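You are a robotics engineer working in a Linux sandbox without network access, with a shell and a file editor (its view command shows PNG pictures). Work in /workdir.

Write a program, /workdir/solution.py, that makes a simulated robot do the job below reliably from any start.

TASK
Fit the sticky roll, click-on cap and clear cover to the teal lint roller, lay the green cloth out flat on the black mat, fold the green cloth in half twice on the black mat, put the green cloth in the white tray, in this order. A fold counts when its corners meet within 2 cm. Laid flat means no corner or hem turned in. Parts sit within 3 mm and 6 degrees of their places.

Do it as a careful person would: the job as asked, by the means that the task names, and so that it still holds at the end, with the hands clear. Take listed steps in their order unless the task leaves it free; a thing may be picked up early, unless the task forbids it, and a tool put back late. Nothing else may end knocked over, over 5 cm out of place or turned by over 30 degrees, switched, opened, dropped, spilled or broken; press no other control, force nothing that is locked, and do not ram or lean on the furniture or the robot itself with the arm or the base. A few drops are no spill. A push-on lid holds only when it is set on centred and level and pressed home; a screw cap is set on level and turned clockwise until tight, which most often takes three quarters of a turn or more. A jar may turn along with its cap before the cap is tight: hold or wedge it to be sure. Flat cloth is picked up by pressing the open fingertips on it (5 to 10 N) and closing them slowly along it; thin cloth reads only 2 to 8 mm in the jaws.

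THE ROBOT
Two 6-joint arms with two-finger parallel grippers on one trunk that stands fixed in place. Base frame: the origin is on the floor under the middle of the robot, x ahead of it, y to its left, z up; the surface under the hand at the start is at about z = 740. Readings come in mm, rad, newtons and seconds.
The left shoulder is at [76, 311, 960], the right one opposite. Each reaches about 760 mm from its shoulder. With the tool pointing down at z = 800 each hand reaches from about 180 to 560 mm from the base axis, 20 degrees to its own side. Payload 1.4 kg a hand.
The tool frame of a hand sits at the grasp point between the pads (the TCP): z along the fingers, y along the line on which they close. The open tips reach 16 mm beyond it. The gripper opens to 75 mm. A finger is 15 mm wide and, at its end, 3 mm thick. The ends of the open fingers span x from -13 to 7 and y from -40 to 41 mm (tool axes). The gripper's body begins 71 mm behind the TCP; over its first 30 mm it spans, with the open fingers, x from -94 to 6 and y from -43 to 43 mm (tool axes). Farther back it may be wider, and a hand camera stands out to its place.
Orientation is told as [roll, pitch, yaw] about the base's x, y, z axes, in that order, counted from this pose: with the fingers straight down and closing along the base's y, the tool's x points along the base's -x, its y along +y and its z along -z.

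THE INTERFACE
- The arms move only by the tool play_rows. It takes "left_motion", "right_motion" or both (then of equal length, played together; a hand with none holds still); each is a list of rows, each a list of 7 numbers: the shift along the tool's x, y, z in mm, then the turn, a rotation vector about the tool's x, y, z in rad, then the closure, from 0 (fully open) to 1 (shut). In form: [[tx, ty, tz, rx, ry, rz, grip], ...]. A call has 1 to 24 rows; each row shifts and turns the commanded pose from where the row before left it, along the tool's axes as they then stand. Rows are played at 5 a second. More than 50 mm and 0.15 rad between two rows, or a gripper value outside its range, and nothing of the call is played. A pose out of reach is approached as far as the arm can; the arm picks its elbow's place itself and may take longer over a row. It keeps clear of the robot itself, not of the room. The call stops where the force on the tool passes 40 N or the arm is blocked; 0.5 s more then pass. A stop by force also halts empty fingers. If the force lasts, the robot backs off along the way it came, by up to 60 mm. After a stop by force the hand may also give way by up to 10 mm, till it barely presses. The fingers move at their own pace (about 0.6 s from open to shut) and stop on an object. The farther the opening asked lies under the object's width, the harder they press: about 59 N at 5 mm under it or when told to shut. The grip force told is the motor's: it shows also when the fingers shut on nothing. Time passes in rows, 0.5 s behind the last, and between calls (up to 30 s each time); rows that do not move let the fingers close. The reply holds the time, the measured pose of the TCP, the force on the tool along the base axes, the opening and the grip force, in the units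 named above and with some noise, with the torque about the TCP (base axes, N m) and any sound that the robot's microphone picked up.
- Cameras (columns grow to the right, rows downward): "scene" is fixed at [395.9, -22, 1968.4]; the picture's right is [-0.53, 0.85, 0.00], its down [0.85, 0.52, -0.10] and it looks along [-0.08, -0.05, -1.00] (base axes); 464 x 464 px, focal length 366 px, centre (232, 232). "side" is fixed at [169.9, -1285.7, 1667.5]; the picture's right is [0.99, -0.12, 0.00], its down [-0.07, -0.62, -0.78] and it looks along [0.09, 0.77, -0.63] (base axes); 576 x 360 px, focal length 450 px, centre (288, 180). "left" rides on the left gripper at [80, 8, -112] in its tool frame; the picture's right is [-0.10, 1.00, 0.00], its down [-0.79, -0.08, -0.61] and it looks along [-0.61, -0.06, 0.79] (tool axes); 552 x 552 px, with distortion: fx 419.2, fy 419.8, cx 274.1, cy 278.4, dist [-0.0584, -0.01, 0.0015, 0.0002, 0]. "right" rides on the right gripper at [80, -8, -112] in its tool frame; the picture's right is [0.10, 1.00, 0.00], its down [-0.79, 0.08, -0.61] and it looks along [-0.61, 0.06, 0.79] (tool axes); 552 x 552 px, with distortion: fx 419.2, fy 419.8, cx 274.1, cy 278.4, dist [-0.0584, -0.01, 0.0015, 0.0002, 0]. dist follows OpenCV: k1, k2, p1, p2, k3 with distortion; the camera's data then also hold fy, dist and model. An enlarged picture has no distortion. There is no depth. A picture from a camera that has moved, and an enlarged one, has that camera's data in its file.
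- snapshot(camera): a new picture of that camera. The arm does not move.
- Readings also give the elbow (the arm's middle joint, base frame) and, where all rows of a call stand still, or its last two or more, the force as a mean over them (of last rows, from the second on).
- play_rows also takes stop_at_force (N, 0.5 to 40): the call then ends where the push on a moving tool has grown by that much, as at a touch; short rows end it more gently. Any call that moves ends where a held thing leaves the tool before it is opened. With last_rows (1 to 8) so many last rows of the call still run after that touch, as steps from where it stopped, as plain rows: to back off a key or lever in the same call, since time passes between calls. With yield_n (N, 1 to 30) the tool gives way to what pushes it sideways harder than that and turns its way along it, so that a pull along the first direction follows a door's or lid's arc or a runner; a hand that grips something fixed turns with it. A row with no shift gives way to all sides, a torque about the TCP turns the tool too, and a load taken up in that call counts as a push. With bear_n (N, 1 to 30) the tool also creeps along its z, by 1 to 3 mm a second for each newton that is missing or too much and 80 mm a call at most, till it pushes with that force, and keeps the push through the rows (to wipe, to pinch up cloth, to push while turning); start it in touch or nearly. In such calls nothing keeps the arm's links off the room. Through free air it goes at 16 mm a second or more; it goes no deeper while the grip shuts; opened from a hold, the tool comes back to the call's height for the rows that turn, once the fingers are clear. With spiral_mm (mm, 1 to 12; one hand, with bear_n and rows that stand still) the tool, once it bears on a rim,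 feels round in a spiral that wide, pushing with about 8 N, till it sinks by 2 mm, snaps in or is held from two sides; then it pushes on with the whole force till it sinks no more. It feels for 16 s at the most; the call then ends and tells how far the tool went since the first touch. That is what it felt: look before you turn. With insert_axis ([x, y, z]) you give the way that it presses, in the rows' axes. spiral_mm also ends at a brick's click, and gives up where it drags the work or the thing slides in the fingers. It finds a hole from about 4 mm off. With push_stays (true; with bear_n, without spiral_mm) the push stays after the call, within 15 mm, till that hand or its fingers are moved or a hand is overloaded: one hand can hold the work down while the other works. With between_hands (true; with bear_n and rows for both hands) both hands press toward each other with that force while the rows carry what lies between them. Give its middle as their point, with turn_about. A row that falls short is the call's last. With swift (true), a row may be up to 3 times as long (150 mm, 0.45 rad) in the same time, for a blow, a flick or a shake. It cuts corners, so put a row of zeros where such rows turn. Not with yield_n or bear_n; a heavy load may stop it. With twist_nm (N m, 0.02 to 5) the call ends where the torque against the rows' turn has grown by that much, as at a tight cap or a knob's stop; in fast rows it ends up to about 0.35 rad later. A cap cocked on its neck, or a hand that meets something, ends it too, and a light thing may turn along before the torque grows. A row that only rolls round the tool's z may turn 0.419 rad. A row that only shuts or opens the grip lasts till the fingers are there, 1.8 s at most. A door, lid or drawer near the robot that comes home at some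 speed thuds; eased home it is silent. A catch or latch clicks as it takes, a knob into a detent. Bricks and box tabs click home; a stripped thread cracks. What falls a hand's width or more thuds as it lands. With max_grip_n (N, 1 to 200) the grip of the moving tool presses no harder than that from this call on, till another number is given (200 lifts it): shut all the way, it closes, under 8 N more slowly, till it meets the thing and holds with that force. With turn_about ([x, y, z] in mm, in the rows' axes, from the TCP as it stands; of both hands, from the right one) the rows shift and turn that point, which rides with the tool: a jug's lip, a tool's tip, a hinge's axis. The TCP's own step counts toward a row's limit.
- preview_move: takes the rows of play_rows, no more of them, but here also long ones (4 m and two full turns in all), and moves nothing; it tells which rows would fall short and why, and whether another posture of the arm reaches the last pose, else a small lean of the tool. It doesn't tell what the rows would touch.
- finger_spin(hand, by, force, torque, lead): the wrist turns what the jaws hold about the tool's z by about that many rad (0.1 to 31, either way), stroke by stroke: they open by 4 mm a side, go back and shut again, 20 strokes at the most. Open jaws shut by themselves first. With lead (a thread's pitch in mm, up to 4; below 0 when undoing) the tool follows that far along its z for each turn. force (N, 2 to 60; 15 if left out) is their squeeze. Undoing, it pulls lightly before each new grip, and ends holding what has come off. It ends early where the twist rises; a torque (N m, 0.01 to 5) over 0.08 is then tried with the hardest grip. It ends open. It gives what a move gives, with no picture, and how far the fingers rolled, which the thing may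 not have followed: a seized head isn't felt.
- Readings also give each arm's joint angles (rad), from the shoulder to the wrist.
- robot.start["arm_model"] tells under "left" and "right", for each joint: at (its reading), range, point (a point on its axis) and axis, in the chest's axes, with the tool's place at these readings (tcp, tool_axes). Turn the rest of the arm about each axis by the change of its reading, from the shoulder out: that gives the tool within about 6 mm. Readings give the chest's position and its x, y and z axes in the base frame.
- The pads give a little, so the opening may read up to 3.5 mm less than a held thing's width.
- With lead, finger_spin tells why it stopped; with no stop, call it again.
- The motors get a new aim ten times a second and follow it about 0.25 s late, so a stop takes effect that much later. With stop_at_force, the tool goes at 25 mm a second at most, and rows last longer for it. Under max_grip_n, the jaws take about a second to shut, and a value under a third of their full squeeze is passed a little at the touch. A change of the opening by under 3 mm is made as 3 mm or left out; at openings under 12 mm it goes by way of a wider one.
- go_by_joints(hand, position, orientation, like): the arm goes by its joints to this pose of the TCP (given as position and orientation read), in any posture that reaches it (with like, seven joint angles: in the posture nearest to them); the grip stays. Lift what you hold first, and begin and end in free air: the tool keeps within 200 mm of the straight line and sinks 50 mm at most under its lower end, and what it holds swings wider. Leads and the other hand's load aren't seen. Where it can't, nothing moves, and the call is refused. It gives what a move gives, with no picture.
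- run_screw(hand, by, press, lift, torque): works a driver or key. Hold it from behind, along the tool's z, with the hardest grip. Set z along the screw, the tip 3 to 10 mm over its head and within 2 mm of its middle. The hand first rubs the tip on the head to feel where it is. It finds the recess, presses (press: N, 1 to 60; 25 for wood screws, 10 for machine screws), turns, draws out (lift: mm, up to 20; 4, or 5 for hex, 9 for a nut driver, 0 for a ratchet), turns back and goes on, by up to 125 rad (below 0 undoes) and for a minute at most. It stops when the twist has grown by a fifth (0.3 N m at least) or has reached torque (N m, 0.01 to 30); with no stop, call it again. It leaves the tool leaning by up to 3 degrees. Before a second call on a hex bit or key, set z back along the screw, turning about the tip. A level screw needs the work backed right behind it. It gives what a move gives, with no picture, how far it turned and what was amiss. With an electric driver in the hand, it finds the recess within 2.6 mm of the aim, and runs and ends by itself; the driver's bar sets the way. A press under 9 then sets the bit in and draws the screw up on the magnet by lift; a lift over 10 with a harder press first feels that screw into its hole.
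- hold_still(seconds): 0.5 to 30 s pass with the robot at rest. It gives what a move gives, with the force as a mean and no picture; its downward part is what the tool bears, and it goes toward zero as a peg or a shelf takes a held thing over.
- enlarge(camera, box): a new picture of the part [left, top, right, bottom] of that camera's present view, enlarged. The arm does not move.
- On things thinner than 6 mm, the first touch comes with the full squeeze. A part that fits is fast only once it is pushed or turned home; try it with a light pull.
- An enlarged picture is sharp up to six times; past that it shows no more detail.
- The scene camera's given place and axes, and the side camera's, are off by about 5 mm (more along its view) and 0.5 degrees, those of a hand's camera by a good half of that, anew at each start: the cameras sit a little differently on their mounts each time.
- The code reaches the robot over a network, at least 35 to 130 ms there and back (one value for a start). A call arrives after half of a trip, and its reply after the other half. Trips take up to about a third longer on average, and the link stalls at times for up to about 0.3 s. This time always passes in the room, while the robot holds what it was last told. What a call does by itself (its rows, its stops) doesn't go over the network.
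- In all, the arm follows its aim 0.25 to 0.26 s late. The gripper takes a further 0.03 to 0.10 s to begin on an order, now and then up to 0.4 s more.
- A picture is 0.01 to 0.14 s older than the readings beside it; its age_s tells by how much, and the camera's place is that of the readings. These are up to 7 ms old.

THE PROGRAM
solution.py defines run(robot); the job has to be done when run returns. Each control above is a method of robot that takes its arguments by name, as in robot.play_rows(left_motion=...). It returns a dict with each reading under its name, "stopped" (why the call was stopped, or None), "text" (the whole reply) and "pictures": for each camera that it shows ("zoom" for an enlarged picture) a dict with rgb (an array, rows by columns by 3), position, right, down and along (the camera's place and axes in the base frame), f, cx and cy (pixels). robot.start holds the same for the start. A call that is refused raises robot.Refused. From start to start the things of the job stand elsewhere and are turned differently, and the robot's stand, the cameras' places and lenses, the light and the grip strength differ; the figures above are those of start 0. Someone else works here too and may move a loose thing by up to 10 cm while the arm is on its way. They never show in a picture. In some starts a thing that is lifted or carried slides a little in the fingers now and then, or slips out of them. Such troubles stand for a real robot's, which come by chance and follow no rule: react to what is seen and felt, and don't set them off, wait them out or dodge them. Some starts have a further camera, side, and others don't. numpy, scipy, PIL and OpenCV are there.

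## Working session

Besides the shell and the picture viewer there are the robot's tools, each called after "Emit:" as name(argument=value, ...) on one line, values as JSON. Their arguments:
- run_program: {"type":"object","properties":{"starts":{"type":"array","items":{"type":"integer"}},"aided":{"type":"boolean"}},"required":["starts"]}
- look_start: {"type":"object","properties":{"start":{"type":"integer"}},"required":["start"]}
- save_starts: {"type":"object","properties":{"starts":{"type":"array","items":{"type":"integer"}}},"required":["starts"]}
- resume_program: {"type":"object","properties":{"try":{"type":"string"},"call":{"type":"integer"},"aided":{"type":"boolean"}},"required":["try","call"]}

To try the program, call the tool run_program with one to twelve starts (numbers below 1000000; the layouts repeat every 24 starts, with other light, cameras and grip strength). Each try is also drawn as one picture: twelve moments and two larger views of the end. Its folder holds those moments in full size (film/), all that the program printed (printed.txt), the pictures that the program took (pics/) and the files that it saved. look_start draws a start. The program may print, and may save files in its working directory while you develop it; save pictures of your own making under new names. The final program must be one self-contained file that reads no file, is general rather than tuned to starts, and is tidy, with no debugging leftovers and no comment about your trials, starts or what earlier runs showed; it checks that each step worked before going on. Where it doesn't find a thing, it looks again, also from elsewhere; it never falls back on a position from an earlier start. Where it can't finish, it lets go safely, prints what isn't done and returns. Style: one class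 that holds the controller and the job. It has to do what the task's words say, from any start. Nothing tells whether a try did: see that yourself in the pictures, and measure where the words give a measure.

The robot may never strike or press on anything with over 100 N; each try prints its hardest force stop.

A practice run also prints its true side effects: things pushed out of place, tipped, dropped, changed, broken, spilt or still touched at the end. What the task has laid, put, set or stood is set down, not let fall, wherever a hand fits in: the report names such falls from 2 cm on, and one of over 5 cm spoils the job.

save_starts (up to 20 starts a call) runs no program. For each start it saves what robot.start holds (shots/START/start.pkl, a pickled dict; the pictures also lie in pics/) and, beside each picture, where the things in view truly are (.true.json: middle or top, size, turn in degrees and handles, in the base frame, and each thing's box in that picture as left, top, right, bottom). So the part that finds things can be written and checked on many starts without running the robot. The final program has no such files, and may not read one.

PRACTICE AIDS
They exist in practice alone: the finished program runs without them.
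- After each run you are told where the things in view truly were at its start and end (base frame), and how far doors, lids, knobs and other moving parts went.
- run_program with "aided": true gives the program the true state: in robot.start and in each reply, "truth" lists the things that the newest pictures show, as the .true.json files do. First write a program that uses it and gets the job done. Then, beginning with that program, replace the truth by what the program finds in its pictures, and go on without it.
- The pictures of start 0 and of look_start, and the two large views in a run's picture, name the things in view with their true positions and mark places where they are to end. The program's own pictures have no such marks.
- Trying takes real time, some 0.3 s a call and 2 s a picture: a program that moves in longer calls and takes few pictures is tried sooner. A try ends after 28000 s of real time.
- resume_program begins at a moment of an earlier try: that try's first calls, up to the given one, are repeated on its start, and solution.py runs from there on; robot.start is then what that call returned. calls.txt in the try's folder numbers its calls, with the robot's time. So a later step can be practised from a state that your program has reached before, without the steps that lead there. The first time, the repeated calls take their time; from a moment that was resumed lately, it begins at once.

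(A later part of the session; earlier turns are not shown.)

```bash
cd /workdir && cat src/c_ctrl.py
```

```text
class Job:
    """Drives the two arms, and does the job with them."""

    def __init__(self, robot):
        self.robot = robot
        self.reading = robot.start
        self.random = np.random.default_rng(0)
        self.lens = robot.start["pictures"]
        self.given_mount = {hand: np.linalg.inv(self.read_pose(hand)) @ camera_pose(self.lens[hand])
                            for hand in HANDS}
        self.joint_error = {hand: np.zeros(6) for hand in HANDS}
        self.base = {hand: np.eye(4) for hand in HANDS}
        self.camera_error = {camera: np.zeros(6) for camera in HANDS + ("scene",)}
        self.aim = {hand: self.read_joints(hand) for hand in HANDS}
        self.goal = dict(self.aim)
        self.heading = {hand: np.zeros(6) for hand in HANDS}
        self.grip = {hand: 0.0 for hand in HANDS}
        self.load = {hand: np.zeros((0, 4)) for hand in HANDS}
        self.cast = {camera: np.median(chroma(lens["rgb"]), axis=(0, 1)) for camera, lens in self.lens.items()}
        self.mat = None
        self.obstacles = {}
        self.places = {}
        self.fitted = []
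        self.held, self.hold = None, None

    # ------------------------------------------------------------ readings

    def read_pose(self, hand):
        rotation = Rotation.from_euler("xyz", self.reading[hand + "_orientation"]).as_matrix()
        return make_pose(self.reading[hand + "_position"], rotation @ TOOL_DOWN)

    def read_joints(self, hand):
        return inverse(hand, self.read_pose(hand))

    def link_joints(self, hand, read):
        """Joint angles behind the gears, which sag and trail the motors' last movement."""
        return read + sag(hand, read) - MOTOR_PLAY * np.tanh((self.aim[hand] - read) / deg(0.1))

    def true_joints(self, hand):
        return self.link_joints(hand, self.read_joints(hand)) + self.joint_error[hand]

    def pose_at(self, hand, joints):
        return self.base[hand] @ forward(hand, joints)

    def joints_for(self, hand, poses):
        return inverse(hand, np.linalg.inv(self.base[hand]) @ poses)

    def pose(self, hand):
        return self.pose_at(hand, self.true_joints(hand))

    def goal_pose(self, hand):
        return self.pose_at(hand, self.goal[hand])

    def width(self, hand):
        return self.reading[hand + "_gripper_width"]

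    def force(self, hand):
        return np.array(self.reading.get(hand + "_mean force", self.reading[hand + "_force"]))

    # ------------------------------------------------------------ motion

    def play(self, aims, grips=None, **options):
        """Send the motors through the given joint aims. Returns why the robot stopped, or None."""
        paths = {hand: np.vstack([self.aim[hand], path]) for hand, path in aims.items()}
        sizes = [self.row_sizes(hand, path, 47.0, 0.14) for hand, path in paths.items()]
        cuts = np.ceil(np.max(sizes, axis=0) + 1e-6).astype(int)
        times = np.concatenate([[0.0]] + [i + np.arange(1, n + 1) / n for i, n in enumerate(cuts)])
        rows = {}
        for hand, path in paths.items():
            closure = np.append(self.grip[hand], np.broadcast_to((grips or {}).get(hand, self.grip[hand]), len(cuts)))
            paths[hand] = np.column_stack([np.interp(times, np.arange(len(path)), column)
                                           for column in np.column_stack([path, closure]).T])
            poses = forward(hand, paths[hand][:, :6])
            steps = np.linalg.inv(poses[:-1]) @ poses[1:]
            rows[hand] = np.column_stack([steps[:, :3, 3], Rotation.from_matrix(steps[:, :3, :3]).as_rotvec(),
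                                          paths[hand][1:, 6]])
        for chunk in np.array_split(np.arange(len(times) - 1), (len(times) + 22) // 24):
            motions = {hand + "_motion": rows[hand][chunk].tolist() for hand in rows}
            self.reading = self.robot.play_rows(**motions, **options)
            for hand, path in paths.items():
                self.aim[hand], self.grip[hand] = path[chunk[-1] + 1, :6], float(path[chunk[-1] + 1, 6])
            stopped = self.reading["stopped"] or ("out of reach" in self.reading["text"] and "out of reach")
            if stopped:
                for hand in paths:
                    self.take_up(hand)
                return stopped
        return None

    @staticmethod
    def row_sizes(hand, path, shift, rotation):
        """The size of each step of a joint path, in units of the given shift or rotation."""
        poses = forward(hand, path)
        steps = np.linalg.inv(poses[:-1]) @ poses[1:]
        return np.maximum(np.linalg.norm(steps[:, :3, 3], axis=1) / shift,
                          Rotation.from_matrix(steps[:, :3, :3]).magnitude() / rotation)

    def take_up(self, hand):
        """Aim the motors where the arm stands, so that the aim is known again."""
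        aim = self.read_joints(hand)
        try:
            self.reading = self.robot.go_by_joints(hand=hand, position=list(self.reading[hand + "_position"]),
                                                   orientation=list(self.reading[hand + "_orientation"]))
        except self.robot.Refused:
            pass
        self.aim[hand], self.heading[hand] = aim, np.zeros(6)
        self.goal[hand] = self.true_joints(hand)

    def motor_aims(self, hand, path, push=None):
        """Aims that take the soft joints through true angles, pushing with a force at the TCP."""
        aims = path - self.joint_error[hand] - sag(hand, path)
        for aim, step in zip(aims, np.diff(np.vstack([self.goal[hand], path]), axis=0)):
            self.heading[hand] = np.clip(self.heading[hand] + step / deg(0.15), -1, 1)
            aim += (FRICTION_LAG + MOTOR_PLAY) * self.heading[hand]
        self.goal[hand] = path[-1]
        if push is not None:
            aims += np.sum(jacobian(hand, path) * np.asarray(push)[..., None, :], axis=-1) / STIFFNESS
        return aims

    def follow(self, paths, speed=220.0, ease=2, grips=None, **options):
        """Move along joint paths with equally many points, easing in and out over some rows."""
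        paths = {hand: np.vstack([self.goal[hand], path]) for hand, path in paths.items()}
        sizes = [self.row_sizes(hand, path, 0.2 * speed, min(0.13, speed / 900)) for hand, path in paths.items()]
        way = np.append(0.0, np.cumsum(np.max(sizes, axis=0) + 1e-6))
        count = int(np.ceil(way[-1])) + ease
        pace = np.minimum(np.minimum(np.arange(1, count + 1) / ease, np.arange(count, 0, -1) / (ease + 1)), 1.0)
        stations = np.cumsum(pace) / pace.sum() * way[-1]
        aims = {}
        for hand, path in paths.items():
            aims[hand] = self.motor_aims(hand, np.column_stack([np.interp(stations, way, c) for c in path.T]))
        return self.play(aims, grips, **options)

    def line_path(self, hand, poses, start=None, count=12):
        """Joint angles along straight lines through the given poses."""
        corners = [self.goal_pose(hand) if start is None else start] + list(poses)
        fractions = np.linspace(0, 1, count + 1)[1:]
        return self.joints_for(hand, np.concatenate([blend(a, b, fractions) for a, b in zip(corners, corners[1:])]))

    def glide(self, hand, *poses, speed=120.0, **options):
        """Move one hand along straight lines."""
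        path = self.line_path(hand, poses)
        if self.joint_room(path).min() < -0.06:
            raise Trouble("a place is out of reach")
        return self.follow({hand: path}, speed, **options)

    def step(self, hand, pose):
        """Move one hand a short way, in a single row."""
        return self.play({hand: self.motor_aims(hand, self.joints_for(hand, pose[None]))})

    def push_down(self, hand, forces):
        """Push down where the hand stands, with one force after the other."""
        path = np.tile(self.goal[hand], (len(forces), 1))
        return self.play({hand: self.motor_aims(hand, path, -np.outer(forces, UP))})

    def settle(self, hand, pose, tolerance):
        """Make up for what friction leaves the hand short of a pose."""
        for _ in range(3):
            miss = pose[:3, 3] - self.pose(hand)[:3, 3]
            if not tolerance < np.linalg.norm(miss) < 8.0:
                return
            self.step(hand, shifted(self.goal_pose(hand), 0.8 * miss))

    def set_grip(self, hand, width, rows=3, **options):
        closures = np.linspace(self.grip[hand], 1.0 - width / OPENING, rows + 1)[1:]
        return self.play({hand: [self.aim[hand]] * rows}, {hand: closures}, **options)

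    # ------------------------------------------------------------ planning

    @staticmethod
    def joint_room(joints):
        return np.minimum(joints - JOINT_LOW, JOINT_HIGH - joints).min(axis=-1)

    def spheres(self, hand, joints, width=None, load=None):
        width = self.width(hand) if width is None else width
        load = self.load[hand] if load is None else load
        centres, radii = arm_spheres(hand, joints, np.vstack([hand_spheres(width), load]))
        return transform(self.base[hand], centres), radii

    def clearance(self, hand, joints, ignore=(), width=None, load=None):
        """The least distance of arm, gripper and load from the room, for each set of joint angles."""
        centres, radii = self.spheres(hand, joints, width, load)
        x, y, z = np.moveaxis(centres, -1, 0)
        gaps = [np.maximum(np.maximum(x - 165.0, z - 895.0), np.abs(y) - 440.0), np.hypot(x + 90.0, y) - 70.0]
        gaps.append(z - TABLE + 30.0 * (radii < 10.0) * ("table" in ignore))
        if self.mat is not None:
            beyond_mat = self.mat[0] + MAT_SIZE[0] / 2 + 25.0 + 0.6 * (z - TABLE) - x
            gaps.append(np.maximum(0.85 * beyond_mat, np.abs(y - self.mat[1]) - MAT_SIZE[1] / 2 + 20.0))
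            gaps += [self.mat[0] + TABLE_HIGH[0] + 40.0 - x, self.mat[1] + TABLE_HIGH[1] + 40.0 - y]
        for name, columns in self.obstacles.items():
            for column_x, column_y, radius, top in () if name in ignore else columns:
                aside, above = np.hypot(x - column_x, y - column_y) - radius, z - top
                gaps.append(np.where((aside > 0) & (above > 0), np.hypot(aside, above), np.maximum(aside, above)))
        least = (np.min(gaps, axis=0) - radii).min(axis=-1)
        if "arm" in ignore:
            return least
        return np.minimum(least, self.arms_apart(hand, joints, self.goal[OTHER[hand]], width, load))

    def arms_apart(self, hand, joints, other_joints, width=None, load=None):
        centres, radii = self.spheres(hand, joints, width, load)
        others, other_radii = self.spheres(OTHER[hand], other_joints, width)
        squares = (np.sum(centres ** 2, axis=-1)[..., None] + np.sum(others ** 2, axis=-1)[..., None, :]
                   - 2 * centres @ np.swapaxes(others, -1, -2))
        return np.min(np.sqrt(np.maximum(squares, 0)) - radii[:, None] - other_radii, axis=(-1, -2))

    def route(self, hand, goal, margin, ignore):
        """A short joint path to the goal that keeps clear of everything."""
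        def between(a, b):
            return np.linspace(a, b, int(np.abs((b - a) * [6, 6, 5, 3, 2, 2]).max() * 6) + 3)

        start = self.goal[hand]
        ends = self.clearance(hand, np.array([start, goal]), ignore)

        def clear(a, b):
            path = between(a, b)
            near = [gap - 3.0 + 60.0 * np.abs(path - end).max(axis=1) for gap, end in zip(ends, (start, goal))]
            return np.all(self.clearance(hand, path, ignore) >= np.minimum(margin, np.min(near, axis=0)))

        def length(corners):
            return np.linalg.norm(np.diff(corners, axis=0) * [3, 3, 2, 1, 1, 0.7], axis=1).sum()

        def lifted(joints):
            pose = forward(hand, joints)
            rises = inverse(hand, shifted(pose, np.outer([0, 50, 110, 180], UP)))
            drawn = joints + np.outer([0.2, 0.4, 0.6], [0, -1, 0, 0.4, 0, 0])
            jogs = joints + self.random.normal(size=(25, 6)) * [0.25, 0.35, 0.3, 0.4, 0.3, 0.5]
            stops = np.vstack([rises, drawn, jogs])
            return [joints] + [stop for stop in stops[1:] if self.joint_room(stop) > 0 and clear(joints, stop)]

        if clear(start, goal):
            return between(start, goal)
        for _ in range(4):
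            ways = sorted(([start, a, b, goal] for b in lifted(goal) for a in lifted(start)[:12]), key=length)
            for corners in ways[:150]:
                if clear(corners[1], corners[2]):
                    return np.vstack([between(a, b) for a, b in zip(corners, corners[1:])])
        raise Trouble("no clear way for the %s arm" % hand)

    def travel(self, hand, pose, margin=25.0, ignore=(), speed=220.0):
        """Take a hand to a pose through free air."""
        stopped = self.follow({hand: self.route(hand, self.joints_for(hand, pose), margin, ignore)}, speed)
        if stopped:
            raise Trouble("the %s arm was stopped on its way: %s" % (hand, stopped))

    @staticmethod
    def park_pose(hand):
        yaw = SIDE[hand] * deg(80)
        return tool_pose(arm_base(hand) + turn(2, yaw) @ [270.0, 0.0, 75.0], yaw, deg(25))

    def park(self, *hands):
        """Take the arms out of the scene camera's view of the table."""
        for hand in hands or HANDS:
            if np.abs(self.goal[hand] - self.joints_for(hand, self.park_pose(hand))).max() > 0.1:
                self.travel(hand, self.park_pose(hand))

    # ------------------------------------------------------------ cameras

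    def placed(self, view):
        """The view with its camera's true pose, as far as the errors of arm and mount are known."""
        camera = view["camera"]
        correction = small_pose(self.camera_error[camera])
        if camera == "scene":
            return dict(view, pose=view["given"] @ correction)
        tool = self.pose_at(camera, view["joints"] + self.joint_error[camera])
        mount = self.given_mount[camera] @ correction
        return dict(view, tool=tool, mount=mount, pose=tool @ mount)

    def plain_view(self, camera):
        """The geometry of a camera's whole picture, without taking one."""
        lens = self.lens[camera]
        view = dict(camera=camera, rgb=lens["rgb"], f=lens["f"], centre=np.array([lens["cx"], lens["cy"]]),
                    given=camera_pose(lens), cast=self.cast[camera])
        if camera in HANDS:
            view["joints"] = self.link_joints(camera, self.read_joints(camera))
        return self.placed(view)

    def look(self, camera, points=None):
        """A new picture without distortion, enlarged to the given points if there are any."""
        view = self.plain_view(camera)
        size = view["rgb"].shape[0]
        corner, side = np.zeros(2), size
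        if points is not None:
            pixels = np.clip(project(view, points), 0, size)
            side = np.clip(np.ptp(pixels, axis=0).max(), size / 6, size)
            corner = np.clip((pixels.min(axis=0) + pixels.max(axis=0) - side) / 2, 0, size - side)
        box = [int(value) for value in np.append(corner, corner + side)]
        picture = self.robot.enlarge(camera=camera, box=box)["pictures"]["zoom"]
        view.update(rgb=picture["rgb"], f=picture["f"], centre=np.array([picture["cx"], picture["cy"]]))
        if camera in HANDS:
            read = inverse(camera, camera_pose(picture) @ np.linalg.inv(self.given_mount[camera]))
            view["joints"] = self.link_joints(camera, read)
        view = self.placed(view)
        view["mask"] = self.covered(view)
        return view

    def covered(self, view):
        """The pixels in which the robot may hide the table."""
        mask = np.zeros(view["rgb"].shape[:2], np.uint8)
        for hand in HANDS:
            if hand == view["camera"]:
                mask |= gripper_mask(view, self.width(hand))
                continue
            centres, radii = self.spheres(hand, self.true_joints(hand), load=np.zeros((0, 4)))
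            depths = (centres - view["pose"][:3, 3]) @ view["pose"][:3, 2]
            for pixel, radius, depth in zip(project(view, centres), radii, depths):
                if depth > 60.0:
                    cv2.circle(mask, tuple(pixel.astype(int).tolist()), int(view["f"] * (radius + 8) / depth), 1, -1)
        return mask

    # ------------------------------------------------------------ calibration

    def find_mat(self, view):
        """Place and turn (x, y, yaw) of the large dark rectangle on the table, or None."""
        low, step = np.array([150.0, -750.0]), 3.0
        grey = cv2.GaussianBlur(plan_image(view, low, (950, 750), TABLE, step).max(axis=2), (5, 5), 0)
        best = None
        for level in np.percentile(grey[grey > 0], np.arange(10, 55, 5)):
            dark = cv2.morphologyEx(((grey > 0) & (grey < level)).astype(np.uint8), cv2.MORPH_OPEN, np.ones((9, 9)))
            for patch in blobs(dark, 0.6 * MAT_SIZE.prod() / step ** 2):
                corners = cv2.boxPoints(cv2.minAreaRect(np.argwhere(patch).astype(np.float32))) * step + low
                sides = sorted(np.diff(corners[:3], axis=0), key=np.linalg.norm)
                misfit = np.abs(np.linalg.norm(sides, axis=1) - MAT_SIZE).sum()
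                if misfit < 60.0 and (best is None or misfit < best[0]):
                    best = misfit, np.append(corners.mean(axis=0), np.arctan(sides[0][1] / (sides[0][0] + 1e-9)))
        return None if best is None else best[1]

    def calibration_poses(self, hand, count):
        """Widely differing postures in which the hand's camera sees a corner of the mat."""
        view = self.plain_view(hand)
        mask, outline = gripper_mask(view, OPENING), mat_outline(self.mat)[0]
        tries = 2500
        targets = outline[40 * self.random.integers(4, size=tries)] + self.random.normal(size=(tries, 3)) * [50, 50, 0]
        turned = tool_pose(np.zeros(3), *deg(self.random.uniform([-110, -25, -22], [110, 45, 22], (tries, 3))).T)
        cameras = turned @ view["mount"]
        sight = unit(cameras[:, :3, 2] - 0.2 * cameras[:, :3, 1])
        poses = shifted(turned, targets - sight * self.random.uniform(200, 480, (tries, 1)) - cameras[:, :3, 3])
        joints = inverse(hand, poses)
        outside = np.linalg.norm(poses[:, :2, 3] - arm_base(hand)[:2], axis=1) > 170.0
        joints = joints[(self.joint_room(joints) > 0.12) & (sight[:, 2] < -0.45) & outside]
        joints = joints[self.clearance(hand, joints) > 55.0]
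        seen = [in_sight(mask, project(view, outline, pose @ view["mount"]), 30).reshape(4, -1).sum(axis=1)
                for pose in forward(hand, joints)]
        joints = joints[np.sort(seen, axis=1)[:, -2] >= 7]
        chosen, scale = [joints[0]], [1.5, 1.5, 1.5, 1.0, 1.5, 0.6]
        while len(chosen) < count:
            apart = np.linalg.norm((joints[:, None] - np.array(chosen)) * scale, axis=-1).min(axis=1)
            chosen.append(joints[apart.argmax()])
        tour = [self.goal[hand]]
        while chosen:
            tour.append(chosen.pop(int(np.linalg.norm(np.array(chosen) - tour[-1], axis=1).argmin())))
        return forward(hand, np.array(tour[1:]))

    def fit_calibration(self, views):
        """Fit the errors of arms and cameras, and the mat's place, to the edges of mat and fingers.

        Returns for each view the share of its edge points that fit.
        """
        arm_spread = np.concatenate([deg([0.8, 0.4, 0.4, 3, 3, 4]), [8, 3, 3], deg([0.3, 0.4, 0.01]),
                                     [2.5, 2.5, 2.5], deg([0.3, 0.3, 0.3])])
        arm_usual = np.zeros(18)
        arm_usual[[8, 10]] = -2.5, deg(-0.9)
        spread = np.concatenate([arm_spread, arm_spread, [4, 4, 8], deg([0.4, 0.4, 0.4]), [30, 30, 0.05]])
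        usual = np.concatenate([arm_usual, arm_usual, np.zeros(6), self.mat])
        own = [[i for i, view in enumerate(views) if view["camera"] == hand] for hand in HANDS]
        greys = [brightness(view) for view in views]
        finger_greys = [np.mean([greys[i] for i in indices], axis=0) for indices in own]
        greys = [np.where(view["mask"] > 0, np.nan, grey) for view, grey in zip(views, greys)]
        fingers = finger_outline(OPENING)

        def adopt(scaled):
            values = usual + scaled * spread
            for hand, errors in zip(HANDS, values[:36].reshape(2, 3, 6)):
                self.joint_error[hand], self.camera_error[hand] = errors[0], errors[2]
                self.base[hand] = base_error(hand, errors[1])
            self.camera_error["scene"], self.mat = values[36:42], values[42:]
            placed, outline = [self.placed(view) for view in views], mat_outline(self.mat)
            mounted = [dict(placed[indices[0]], pose=placed[indices[0]]["mount"]) for indices in own]
            return [(view, outline) for view in placed] + [(view, fingers) for view in mounted]

        def misfits(scaled):
            return [np.sum((project(view, outline[0][found]) - places[found]) * normals[found], axis=1)
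                    for (view, outline), (places, normals, found) in zip(adopt(scaled), edges)]

        scaled = np.zeros(len(spread))
        for reach, noise in ((70, 12.0), (30, 5.0), (12, 2.0), (6, 1.5)):
            edges = []
            for index, ((view, outline), grey) in enumerate(zip(adopt(scaled), greys + finger_greys)):
                pixels, normals = outward_normals(view, *outline)
                limits = (reach, 0.25) if index < len(views) else (min(reach, 14), 0.15, 0.8)
                places, found = rising_edges(grey, pixels, normals, *limits)
                edges.append((places, normals, found))
            scaled = robust_fit(lambda x: np.concatenate(misfits(x)) / noise, scaled)
        shares = [np.mean(np.abs(misfit) < 2.5) if len(misfit) > 8 else 0.0 for misfit in misfits(scaled)]
        self.goal = {hand: self.true_joints(hand) for hand in HANDS}
        return shares

    def calibrate(self):
        """Learn where hands and cameras truly are, from pictures of the mat's edges."""
        views = [self.look("scene", mat_outline(self.mat)[0] * [1.05, 1.05, 1])]
        for _ in range(3):
            for hand in HANDS:
                for pose in self.calibration_poses(hand, 12):
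                    self.travel(hand, pose, margin=45.0)
                    views.append(self.look(hand))
                self.park(hand)
            if np.median(self.fit_calibration(views)) > 0.75:
                return views
        raise Trouble("the cameras could not be calibrated")
```

```bash
cd /workdir && cat src/e_cloth.py dev/clk.py dev/dbg.py
```

```text
    # ------------------------------------------------------------ handling the cloth

    def see_cloth(self):
        """The outline of the cloth, seen with the arms out of the way."""
        self.park()
        low, high = self.mat[:2] + TABLE_LOW, self.mat[:2] + TABLE_HIGH
        outline = cloth_outline(self.look("scene"), low, high)
        if outline is None:
            raise Trouble("the cloth is not to be seen")
        view = self.look("scene", on_table(np.vstack([outline + shift for shift in (-30.0, 30.0, [-30, 30], [30, -30])])))
        self.note_cloth(view)
        closer = cloth_outline(view, low, high)
        return outline if closer is None else closer

    def least_tilt(self, hand, tip, yaws, wanted):
        """For each yaw the tilt nearest to a wanted one at which the fingertips get to a point."""
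        tilts = deg(np.arange(-12, 46, 4))
        joints = self.joints_for(hand, tip_pose(tip, tool_pose(np.zeros(3), yaws[:, None], tilts)[..., :3, :3]))
        return tilts[(np.minimum(self.joint_room(joints), 0.1) - 0.01 * np.abs(tilts - wanted)).argmax(axis=1)]

    def carry_paths(self, hand, tips, yaws, tilts):
        """Joint angles that take the fingertips through points, leaning outward where the reach needs it."""
        out = bearing(hand, tips)
        upright = turn(2, -out) @ tool_pose(np.zeros(3), yaws, tilts)[..., :3, :3]

        def joints(leans):
            return self.joints_for(hand, tip_pose(tips, turn(2, out) @ turn(1, -leans) @ upright))

        leans = deg(np.arange(0, 76, 5))
        needed = leans[np.minimum(self.joint_room(joints(leans[:, None, None])), 0.07).argmax(axis=0)]
        needed[:, 1:-1] = ndimage.uniform_filter1d(ndimage.maximum_filter1d(needed, 3), 3)[:, 1:-1]
        return joints(needed)

    def carry_options(self, hand, tips, progress, turns):
        """Ways to pinch at the first of these points and to carry along them, as (cost, joint path), best first.

        `turns` lists the yaws at both ends that may be used, each pair with its cost.
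        """
        first, last, costs = np.tile(turns, (2, 1)).T
        wanted = np.repeat(deg([4, 24]), len(turns))[:, None]
        low, high = self.least_tilt(hand, tips[0], first, wanted), self.least_tilt(hand, tips[-1], last, wanted)
        paths = self.carry_paths(hand, tips, first[:, None] + np.outer(last - first, progress),
                                 low[:, None] + np.outer(high - low, progress))
        usable = ((np.abs(self.pose_at(hand, paths[:, 0])[:, 2, 1]) < 0.02) & (self.joint_room(paths).min(axis=1) > 0.02)
                  & (np.abs(np.diff(paths, axis=1)).max(axis=(1, 2)) < 0.8))
        paths, costs = paths[usable], (costs + 0.4 * (np.abs(low) + np.abs(high)))[usable]
        gaps = self.clearance(hand, paths, ("table", "cloth", "arm"), PINCH).min(axis=1)
        costs = costs + np.maximum(0.0, 25.0 - gaps) / 30.0
        return [(costs[i], paths[i]) for i in np.argsort(costs) if gaps[i] > 10.0]

    def plan_carry(self, tips, progress, turns):
        """The best joint paths for one hand or both, with their cost, or None."""
        options = [self.carry_options(hand, tips[hand], progress, turns[hand])[:10] for hand in tips]
        for pair in sorted(itertools.product(*options), key=lambda pair: sum(cost for cost, _ in pair)):
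            paths = {hand: path for hand, (_, path) in zip(tips, pair)}
            if len(paths) == 1 or self.arms_apart("left", paths["left"][::2], paths["right"][::2], PINCH).min() > 22.0:
                return sum(cost for cost, _ in pair), paths
        return None

    def pinch(self, paths, opening=PINCH, slope=(0.0, 0.0), force=7.0):
        """Press the open fingertips on the cloth and close them slowly.

        The fingertips go down by `slope` in x and y, so that one reaches the table beside a pile of layers.
        """
        lean = Rotation.from_rotvec(np.cross(UP, np.append(slope, 0.0))).as_matrix()
        poses = {hand: self.pose_at(hand, path[0]) for hand, path in paths.items()}
        poses = {hand: tip_pose(fingertips(pose), lean @ pose[:3, :3]) for hand, pose in poses.items()}
        self.set_grips(paths, [opening], max_grip_n=200)
        for hand, pose in poses.items():
            self.travel(hand, shifted(pose, 45.0 * UP), margin=20.0)
        if self.follow({hand: self.line_path(hand, [shifted(pose, 12.0 * UP)]) for hand, pose in poses.items()}, 100.0):
            raise Trouble("a hand met something on its way to the cloth")
        misses = {hand: (pose - self.pose(hand))[:3, 3] * [1, 1, 0] for hand, pose in poses.items()}
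        log('   misses',misses)
        self.follow({hand: self.line_path(hand, [shifted(pose, 0.7 * misses[hand])]) for hand, pose in poses.items()}, 60.0)
        log('   touch',[fingertips(self.pose(h))-fingertips(poses[h]) for h in paths])
        pushes = -force * np.outer([0.5, 1.0], UP)
        self.play({hand: self.motor_aims(hand, np.tile(self.goal[hand], (2, 1)), pushes) for hand in paths})
        log('   press',[fingertips(self.pose(h))-fingertips(poses[h]) for h in paths])
        self.set_grips(paths, [0.0], max_grip_n=50)

    def set_grips(self, hands, widths, **options):
        self.play({hand: [self.aim[hand]] * len(widths) for hand in hands},
                  {hand: 1.0 - np.asarray(widths) / OPENING for hand in hands}, **options)

    def release(self, hands, opening=PINCH):
        """Open the fingers slowly and lift them off the cloth."""
        self.set_grips(hands, [15.0, opening])
        self.follow({hand: self.line_path(hand, [shifted(self.goal_pose(hand), 55.0 * UP)]) for hand in hands}, 100.0)
def tipof(j,h): return transform(j.pose(h),[[1.5,0,16]])[0]
def cl(j): t=j.robot.T['green cloth']; return f"{mine(j,t['own_corners']).round().astype(int).tolist()} "+str({k:v for k,v in t.items() if k not in ('name','centre','corners','own_corners')})
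def side(j,tag,box=[200,80,420,300]):
    if 'side' not in j.lens: return
    r=j.robot.enlarge(camera='side',box=box); VIEWS.append(dict(camera='side',rgb=r['pictures']['zoom']['rgb'],tag=f'{j.robot.n} {tag}')); say(j,tag,cl(j))
def hand_shot(j,h,tag): j.look(h,transform(j.pose(h),around([0,0],70,-740-20,-740+40))); VIEWS[-1]['tag']=f'{j.robot.n} {tag}'; say(j,tag,cl(j))
trace('see_cloth',lambda j,r: (VIEWS.pop(-2),say(j,'cloth area',round(area(r)),cl(j)),dump('data',dict(state=state(j),v=VIEWS))))
trace('pinch',lambda j,r,p,*a,**k: say(j,'pinched',[(h,j.width(h),tipof(j,h),j.force(h),np.degrees([direction(-j.pose(h)[:3,0]),np.arccos(-j.pose(h)[2,2])])) for h in p]))
def dense(way,n=4):
    way=np.array(way,float); return np.vstack([way[:1]]+[np.linspace(a,b,n+1)[1:] for a,b in zip(way,way[1:])])
def part(P,a,b,n=4): return {h:p[a*n+1:b*n+1] for h,p in P.items()}
def one_hand(j,o,i,inset=18):
    p=inside(o,i,inset); c=o.mean(0); x=max(j.mat[0]-70,400); y=max(j.mat[1]-170,-250)
    W=dense([[*p,742],[*p,770],[*c,900],[*c,1150],[x,y,1150],[x,y+110,1070],[x,y+400,765],[x,y+420,745]])
    yaws=bearing('left',p)+deg(np.arange(-90,91,15))
    cost,P=j.plan_carry({'left':W},np.linspace(0,1,len(W)),{'left':np.c_[yaws,yaws,np.abs(yaws-bearing('left',p))]})
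    VIEWS[-1]['marks']=[p]
    j.pinch(P); j.follow(part(P,0,4),220,4); side(j,'hang'); j.follow(part(P,4,7),180,4); j.release(P)
def turns_for(h,rot,flip):
    psi=-SIDE[h]*deg(np.array([90,75,60,45,105,120]+([] if flip else [30,15,0,-15,-30])))
    end=np.where(flip,np.sign(psi)*np.pi-psi,psi); cost=np.abs(np.abs(psi)-np.pi/2)*(1.5 if flip else .5)
    T=np.c_[psi-rot,end,cost]
    if flip: T=np.vstack([T,np.c_[psi-rot,(end+np.sign(psi)*np.pi/2)/2,cost*1.5]])
    return T
def two_hand(j,a,b,shift=0,opening=40):
    """a before b counterclockwise"""
    best=None
    for pl,pr,flip in ((a,b,False),(b,a,True)):
        d=np.linalg.norm(pl-pr); ang=direction(pl-pr); mid=(pl+pr)/2; yc=np.clip(0,j.mat[1]-72,j.mat[1]+72); xn=max(j.mat[0]-220+28,260); xb=xn+350
        rot=wrapped(np.pi/2-ang)
        if abs(rot)>deg(125): continue
        H=740+335
        W=dense([[*mid,742,0],[*mid,770,0],[(mid[0]+480)/2,(mid[1]+yc)/2,H,.6],[xb,yc,H,1],[xb-10,yc,H-40,1],[xb-70,yc,H-73,1],[xn+35,yc,757,1],[xn,yc,745,1]])
        off=d/2*np.c_[np.cos(ang+W[:,3]*rot),np.sin(ang+W[:,3]*rot),0*W[:,3]]
        tips={'left':W[:,:3]+off,'right':W[:,:3]-off}; t0=time.process_time()
        r=j.plan_carry(tips,W[:,3],{h:turns_for(h,rot,flip) for h in HANDS})
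        log('  option',pl,pr,np.degrees(rot),flip,r and r[0],time.process_time()-t0)
        if r and (best is None or r[0]+.3*abs(rot)<best[0]): best=r[0]+.3*abs(rot),r[1]
    if best is None: return False
    P=best[1]; VIEWS[-1]['marks']=[a,b]
    j.pinch(P,opening); j.follow(part(P,0,3),190,5); side(j,'hang2'); say(j,[(j.width(h),j.force(h)) for h in HANDS]); j.follow(part(P,3,7),170,4); say(j,[tipof(j,h) for h in P]); hand_shot(j,'right','down'); j.release(P,opening); say(j,'released'); return True
def proposals(o,d=14):
    q=squareness(o); idx=sharp_points(o,deg(50)); out=[]
    for i in idx:
        for sense in (1,-1):
            L=straight_run(o,i,sense); e=(i+sense*L)%len(o); near=[k for k in idx if np.linalg.norm(o[k]-o[e])<15 and q[k]>.4 and 295<L<330]
            if near:
                if sense==1: out.append((q[i]*q[near[0]]+.5,L,inside(o,i,d),inside(o,near[0],d)))
            elif L>135: out.append((q[i]*min(L,300)/300,L,*[inside(o,i,d),inside(o,i+sense*(min(L,280)-36),d)][::sense]))
    return sorted(out,key=lambda x:-x[0])
def box(o):
    c=cv2.boxPoints(cv2.minAreaRect(o.astype(np.float32))); c=c[np.argsort(c[:,0])]; n,f=c[:2],c[2:]
    return n[np.argsort(-n[:,1])],f[np.argsort(-f[:,1])]   # near(left,right), far(left,right)
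def snap(o,c): return np.array([np.argmax(o@unit(p-c.mean(0))) for p in c])
def fold1(j,o,d=14,zrel=750,back=0,opening=40):
    c=np.vstack(box(o)); ix=snap(o,c); ni,fi=ix[:2],ix[2:]; tips={}
    for k,h in enumerate(HANDS):
        a,b=inside(o,fi[k],d),inside(o,ni[k],d); b=b+unit(a-b)*back; L=np.linalg.norm(a-b)
        tips[h]=dense([[*a,742],[*a,760],[*(a+(b-a)*.3),742+.33*L],[*(a+(b-a)*.55),742+.38*L],[*(a+(b-a)*.85),742+.2*L],[*b,zrel]])
    rot=wrapped(np.pi/2-direction(c[2]-c[3])); r=j.plan_carry(tips,np.linspace(0,1,21),{h:turns_for(h,rot,True)-[0,rot,0] for h in HANDS}); P=r[1]
    VIEWS[-1]['marks']=[t[i] for t in tips.values() for i in (0,-1)]
    j.pinch(P,opening); side_at(j,'pinched',[430,-130,780],70)
    for k0,k1 in ((0,2),(2,3),(3,4)): j.follow(part(P,k0,k1),120,3); side_at(j,'f%d'%k1,[430,-130,780],70)
    for h in HANDS: j.look(h)
    j.follow(part(P,4,5),120,3); say(j,[(tipof(j,h),tips[h][-1]) for h in P]); hand_shot(j,'left','folded'); j.release(P,opening)
def side_at(j,tag,p,half=45):
    L=j.lens['side']; u=project(dict(pose=camera_pose(L),f=L['f'],centre=np.array([L['cx'],L['cy']])),np.array(p,float)); side(j,tag,[int(u[0]-half*1.6),int(u[1]-half),int(u[0]+half*1.6),int(u[1]+half)])
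def fold2(j,o,d=14,back=34,opening=40,frac=.45,slope=.1,zrel=756,h='right'):
    c=np.vstack(box(o)); c=o[snap(o,c)]  # nl nr fl fr
    a=c[0]+(c[2]-c[0])*frac; b=c[1]+(c[3]-c[1])*frac; u=unit(b-a); a=a+u*d; b=b-u*back; L=np.linalg.norm(a-b)
    W=dense([[*a,744],[*a,762],[*(a+(b-a)*.3),742+.36*L],[*(a+(b-a)*.55),742+.42*L],[*(a+(b-a)*.85),742+.24*L],[*b,zrel]])
    y=wrapped(direction(u)+np.pi/2); P=j.plan_carry({h:W},np.linspace(0,1,len(W)),{h:np.array([[y,y,0]])})[1]
    VIEWS[-1]['marks']=[a,b]
    j.pinch(P,opening,-u*slope); j.look(h); say(j,cl(j))
    j.follow(part(P,0,2),120,3); side_at(j,'g2',[370,-130,780],60); j.follow(part(P,2,4),120,3); j.look(h); say(j,cl(j))
    j.follow(part(P,4,5),120,3); say(j,tipof(j,h),W[-1]); side_at(j,'g5',[370,-180,760],45); j.release(P,opening)
def stow(j,o,opening=55,gap=6,slope=.3,frac=.4,force=8):
    h='right'; c=np.vstack(box(o)); c=o[snap(o,c)]; u=unit(c[0]+c[2]-c[1]-c[3]); e0=c[1]+(c[3]-c[1])*frac
    near=o[np.abs(cross(u,o-e0))<9]; e0=e0+u*((near-e0)@u).min()
    a=e0+u*(opening/2-gap); T=j.mat[:2]+[-90,-380]; D=np.linalg.norm(c[0]-c[1])-15; u2=np.array([0,1.]); T=T+[(a-c.mean(0))[0],0]; e=T-u2*35
    W=dense([[*a,746],[*a,765],[*(a+u*D*.6),740+D+50],[*(T+u2*85),740+D+50],[*(T+u2*85),744+D],[*(T+u2*40),744+D-30],[*(e+u2*8),780],[*e,760]])
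    y=wrapped(direction(u)-np.pi/2); P=j.plan_carry({h:W},np.linspace(0,1,len(W)),{h:np.array([[y,0,0]])})[1]
    VIEWS[-1]['marks']=[a]
    j.pinch(P,opening,-u*slope,force); j.look(h); say(j,cl(j))
    j.follow(part(P,0,2),150,4); j.look(h); say(j,cl(j)); j.follow(part(P,2,3),150,4); side_at(j,'t3',[*T,840],70); j.follow(part(P,3,7),120,3); side_at(j,'t7',[*T,780],60); j.release(P,opening)


# ---- development only
import pickle, time, traceback
np.set_printoptions(precision=1, suppress=True, linewidth=200)
class Spy:
    def __init__(s, robot): s.r=robot; s.start=robot.start; s.Refused=robot.Refused; s.n=0; s.truth=robot.start.get('truth'); s.T={t['name']:t for t in s.truth or []}
    def __getattr__(s, name):
        def call(**k):
            s.n+=1
            try: r=getattr(s.r,name)(**k)
            except s.Refused as e: log(f'  #{s.n} {name} REFUSED',e); raise
            for t in r.get('truth') or []: s.T[t['name']]=t
            odd=[l for l in r['text'].split('\n') if not l.startswith(('stops so far','left_','right_','chest','time','taken','left joints allow','right joints allow')) and 'f, cx and cy' not in l]
            if odd: log(f'  #{s.n} {name} t={r.get("time")}:',' | '.join(odd)[:330])
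            return r
        return call
def dump(name,x): pickle.dump(x,open(name+'.pkl','wb'))
def slim(v): return {k:x for k,x in v.items()}
def state(j): return {k:v for k,v in j.__dict__.items() if k not in ('robot','reading','lens')}
def true_obstacles(j):
    T=j.robot.T; o={}
    for n,r,top in [('teal lint roller',34,925),('sticky roll',24,840),('clear cover',28,860),('click-on cap',21,753),('green cloth',120,810)]:
        if n in T: o[n]=[(*T[n]['centre'][:2],r,top)]
    return o
def checkpoint(j,tag,**extra):
    lens={k:dict(v,rgb=v['rgb'].shape) for k,v in j.lens.items()}
    dump('ck_'+tag,dict(state=state(j),lens=lens,n=j.robot.n,T=j.robot.T,extra=extra,reading={k:v for k,v in j.reading.items() if k!='pictures'})); log('checkpoint',tag,'at call',j.robot.n)
def restore(robot):
    import base64,zlib
    C=pickle.loads(zlib.decompress(base64.b64decode(RESUME))); j=Job.__new__(Job); j.__dict__.update(C['state']); j.robot=Spy(robot); j.robot.n=C['n']; j.robot.T={**C['T'],**j.robot.T}; j.reading=C['reading']
    j.lens={k:dict(v,rgb=np.zeros(v['rgb'],np.uint8)) for k,v in C['lens'].items()}; j.extra=C['extra']; return j
def begin(robot):
    if RESUME: return restore(robot)
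    j=Job(Spy(robot)); j.prepare(); checkpoint(j,'cal'); return j
def mine(j,p):
    m=np.array(j.robot.T['black mat']['top']); return (np.array(p)-m)@turn(2,j.mat[2]).T+[j.mat[0],j.mat[1],740]
NAMES={'roller':'teal lint roller','roll':'sticky roll','cap':'click-on cap','cover':'clear cover','cloth':'green cloth'}
VIEWS=[]; T0=time.time(); LOG=open('log.txt','w')
def log(*a): print(*a,file=LOG,flush=True)
def trace(name,post=None):
    f=getattr(Job,name)
    def g(self,*a,**k):
        self.stack=getattr(self,'stack',[])+[name]
        try: r=f(self,*a,**k)
        finally: self.stack=self.stack[:-1]
        if post: post(self,r,*a,**k)
        return r
    setattr(Job,name,g)
def keep(j,v,*a):
    if 'calibrate' in j.stack: return
    v['tag']=f"{j.robot.n} {'/'.join(j.stack[-2:])}"; VIEWS.append(dict(v,truth=dict(j.robot.T),held=j.held,hold=j.hold,fitted=list(j.fitted),places=dict(j.places),width=j.width('left')))
def say(j,*a): log(f"#{j.robot.n} t={j.reading['time']:.0f} r={time.time()-T0:.0f}",*a)
trace('look',keep); trace('calibrate')
def guarded(f):
    def run(robot):
        j=None
        try: j=begin(robot); f(j)
        except Exception: traceback.print_exc(limit=-3); log(traceback.format_exc())
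        if j: dump('data',dict(state=state(j),v=VIEWS))
    return run
```

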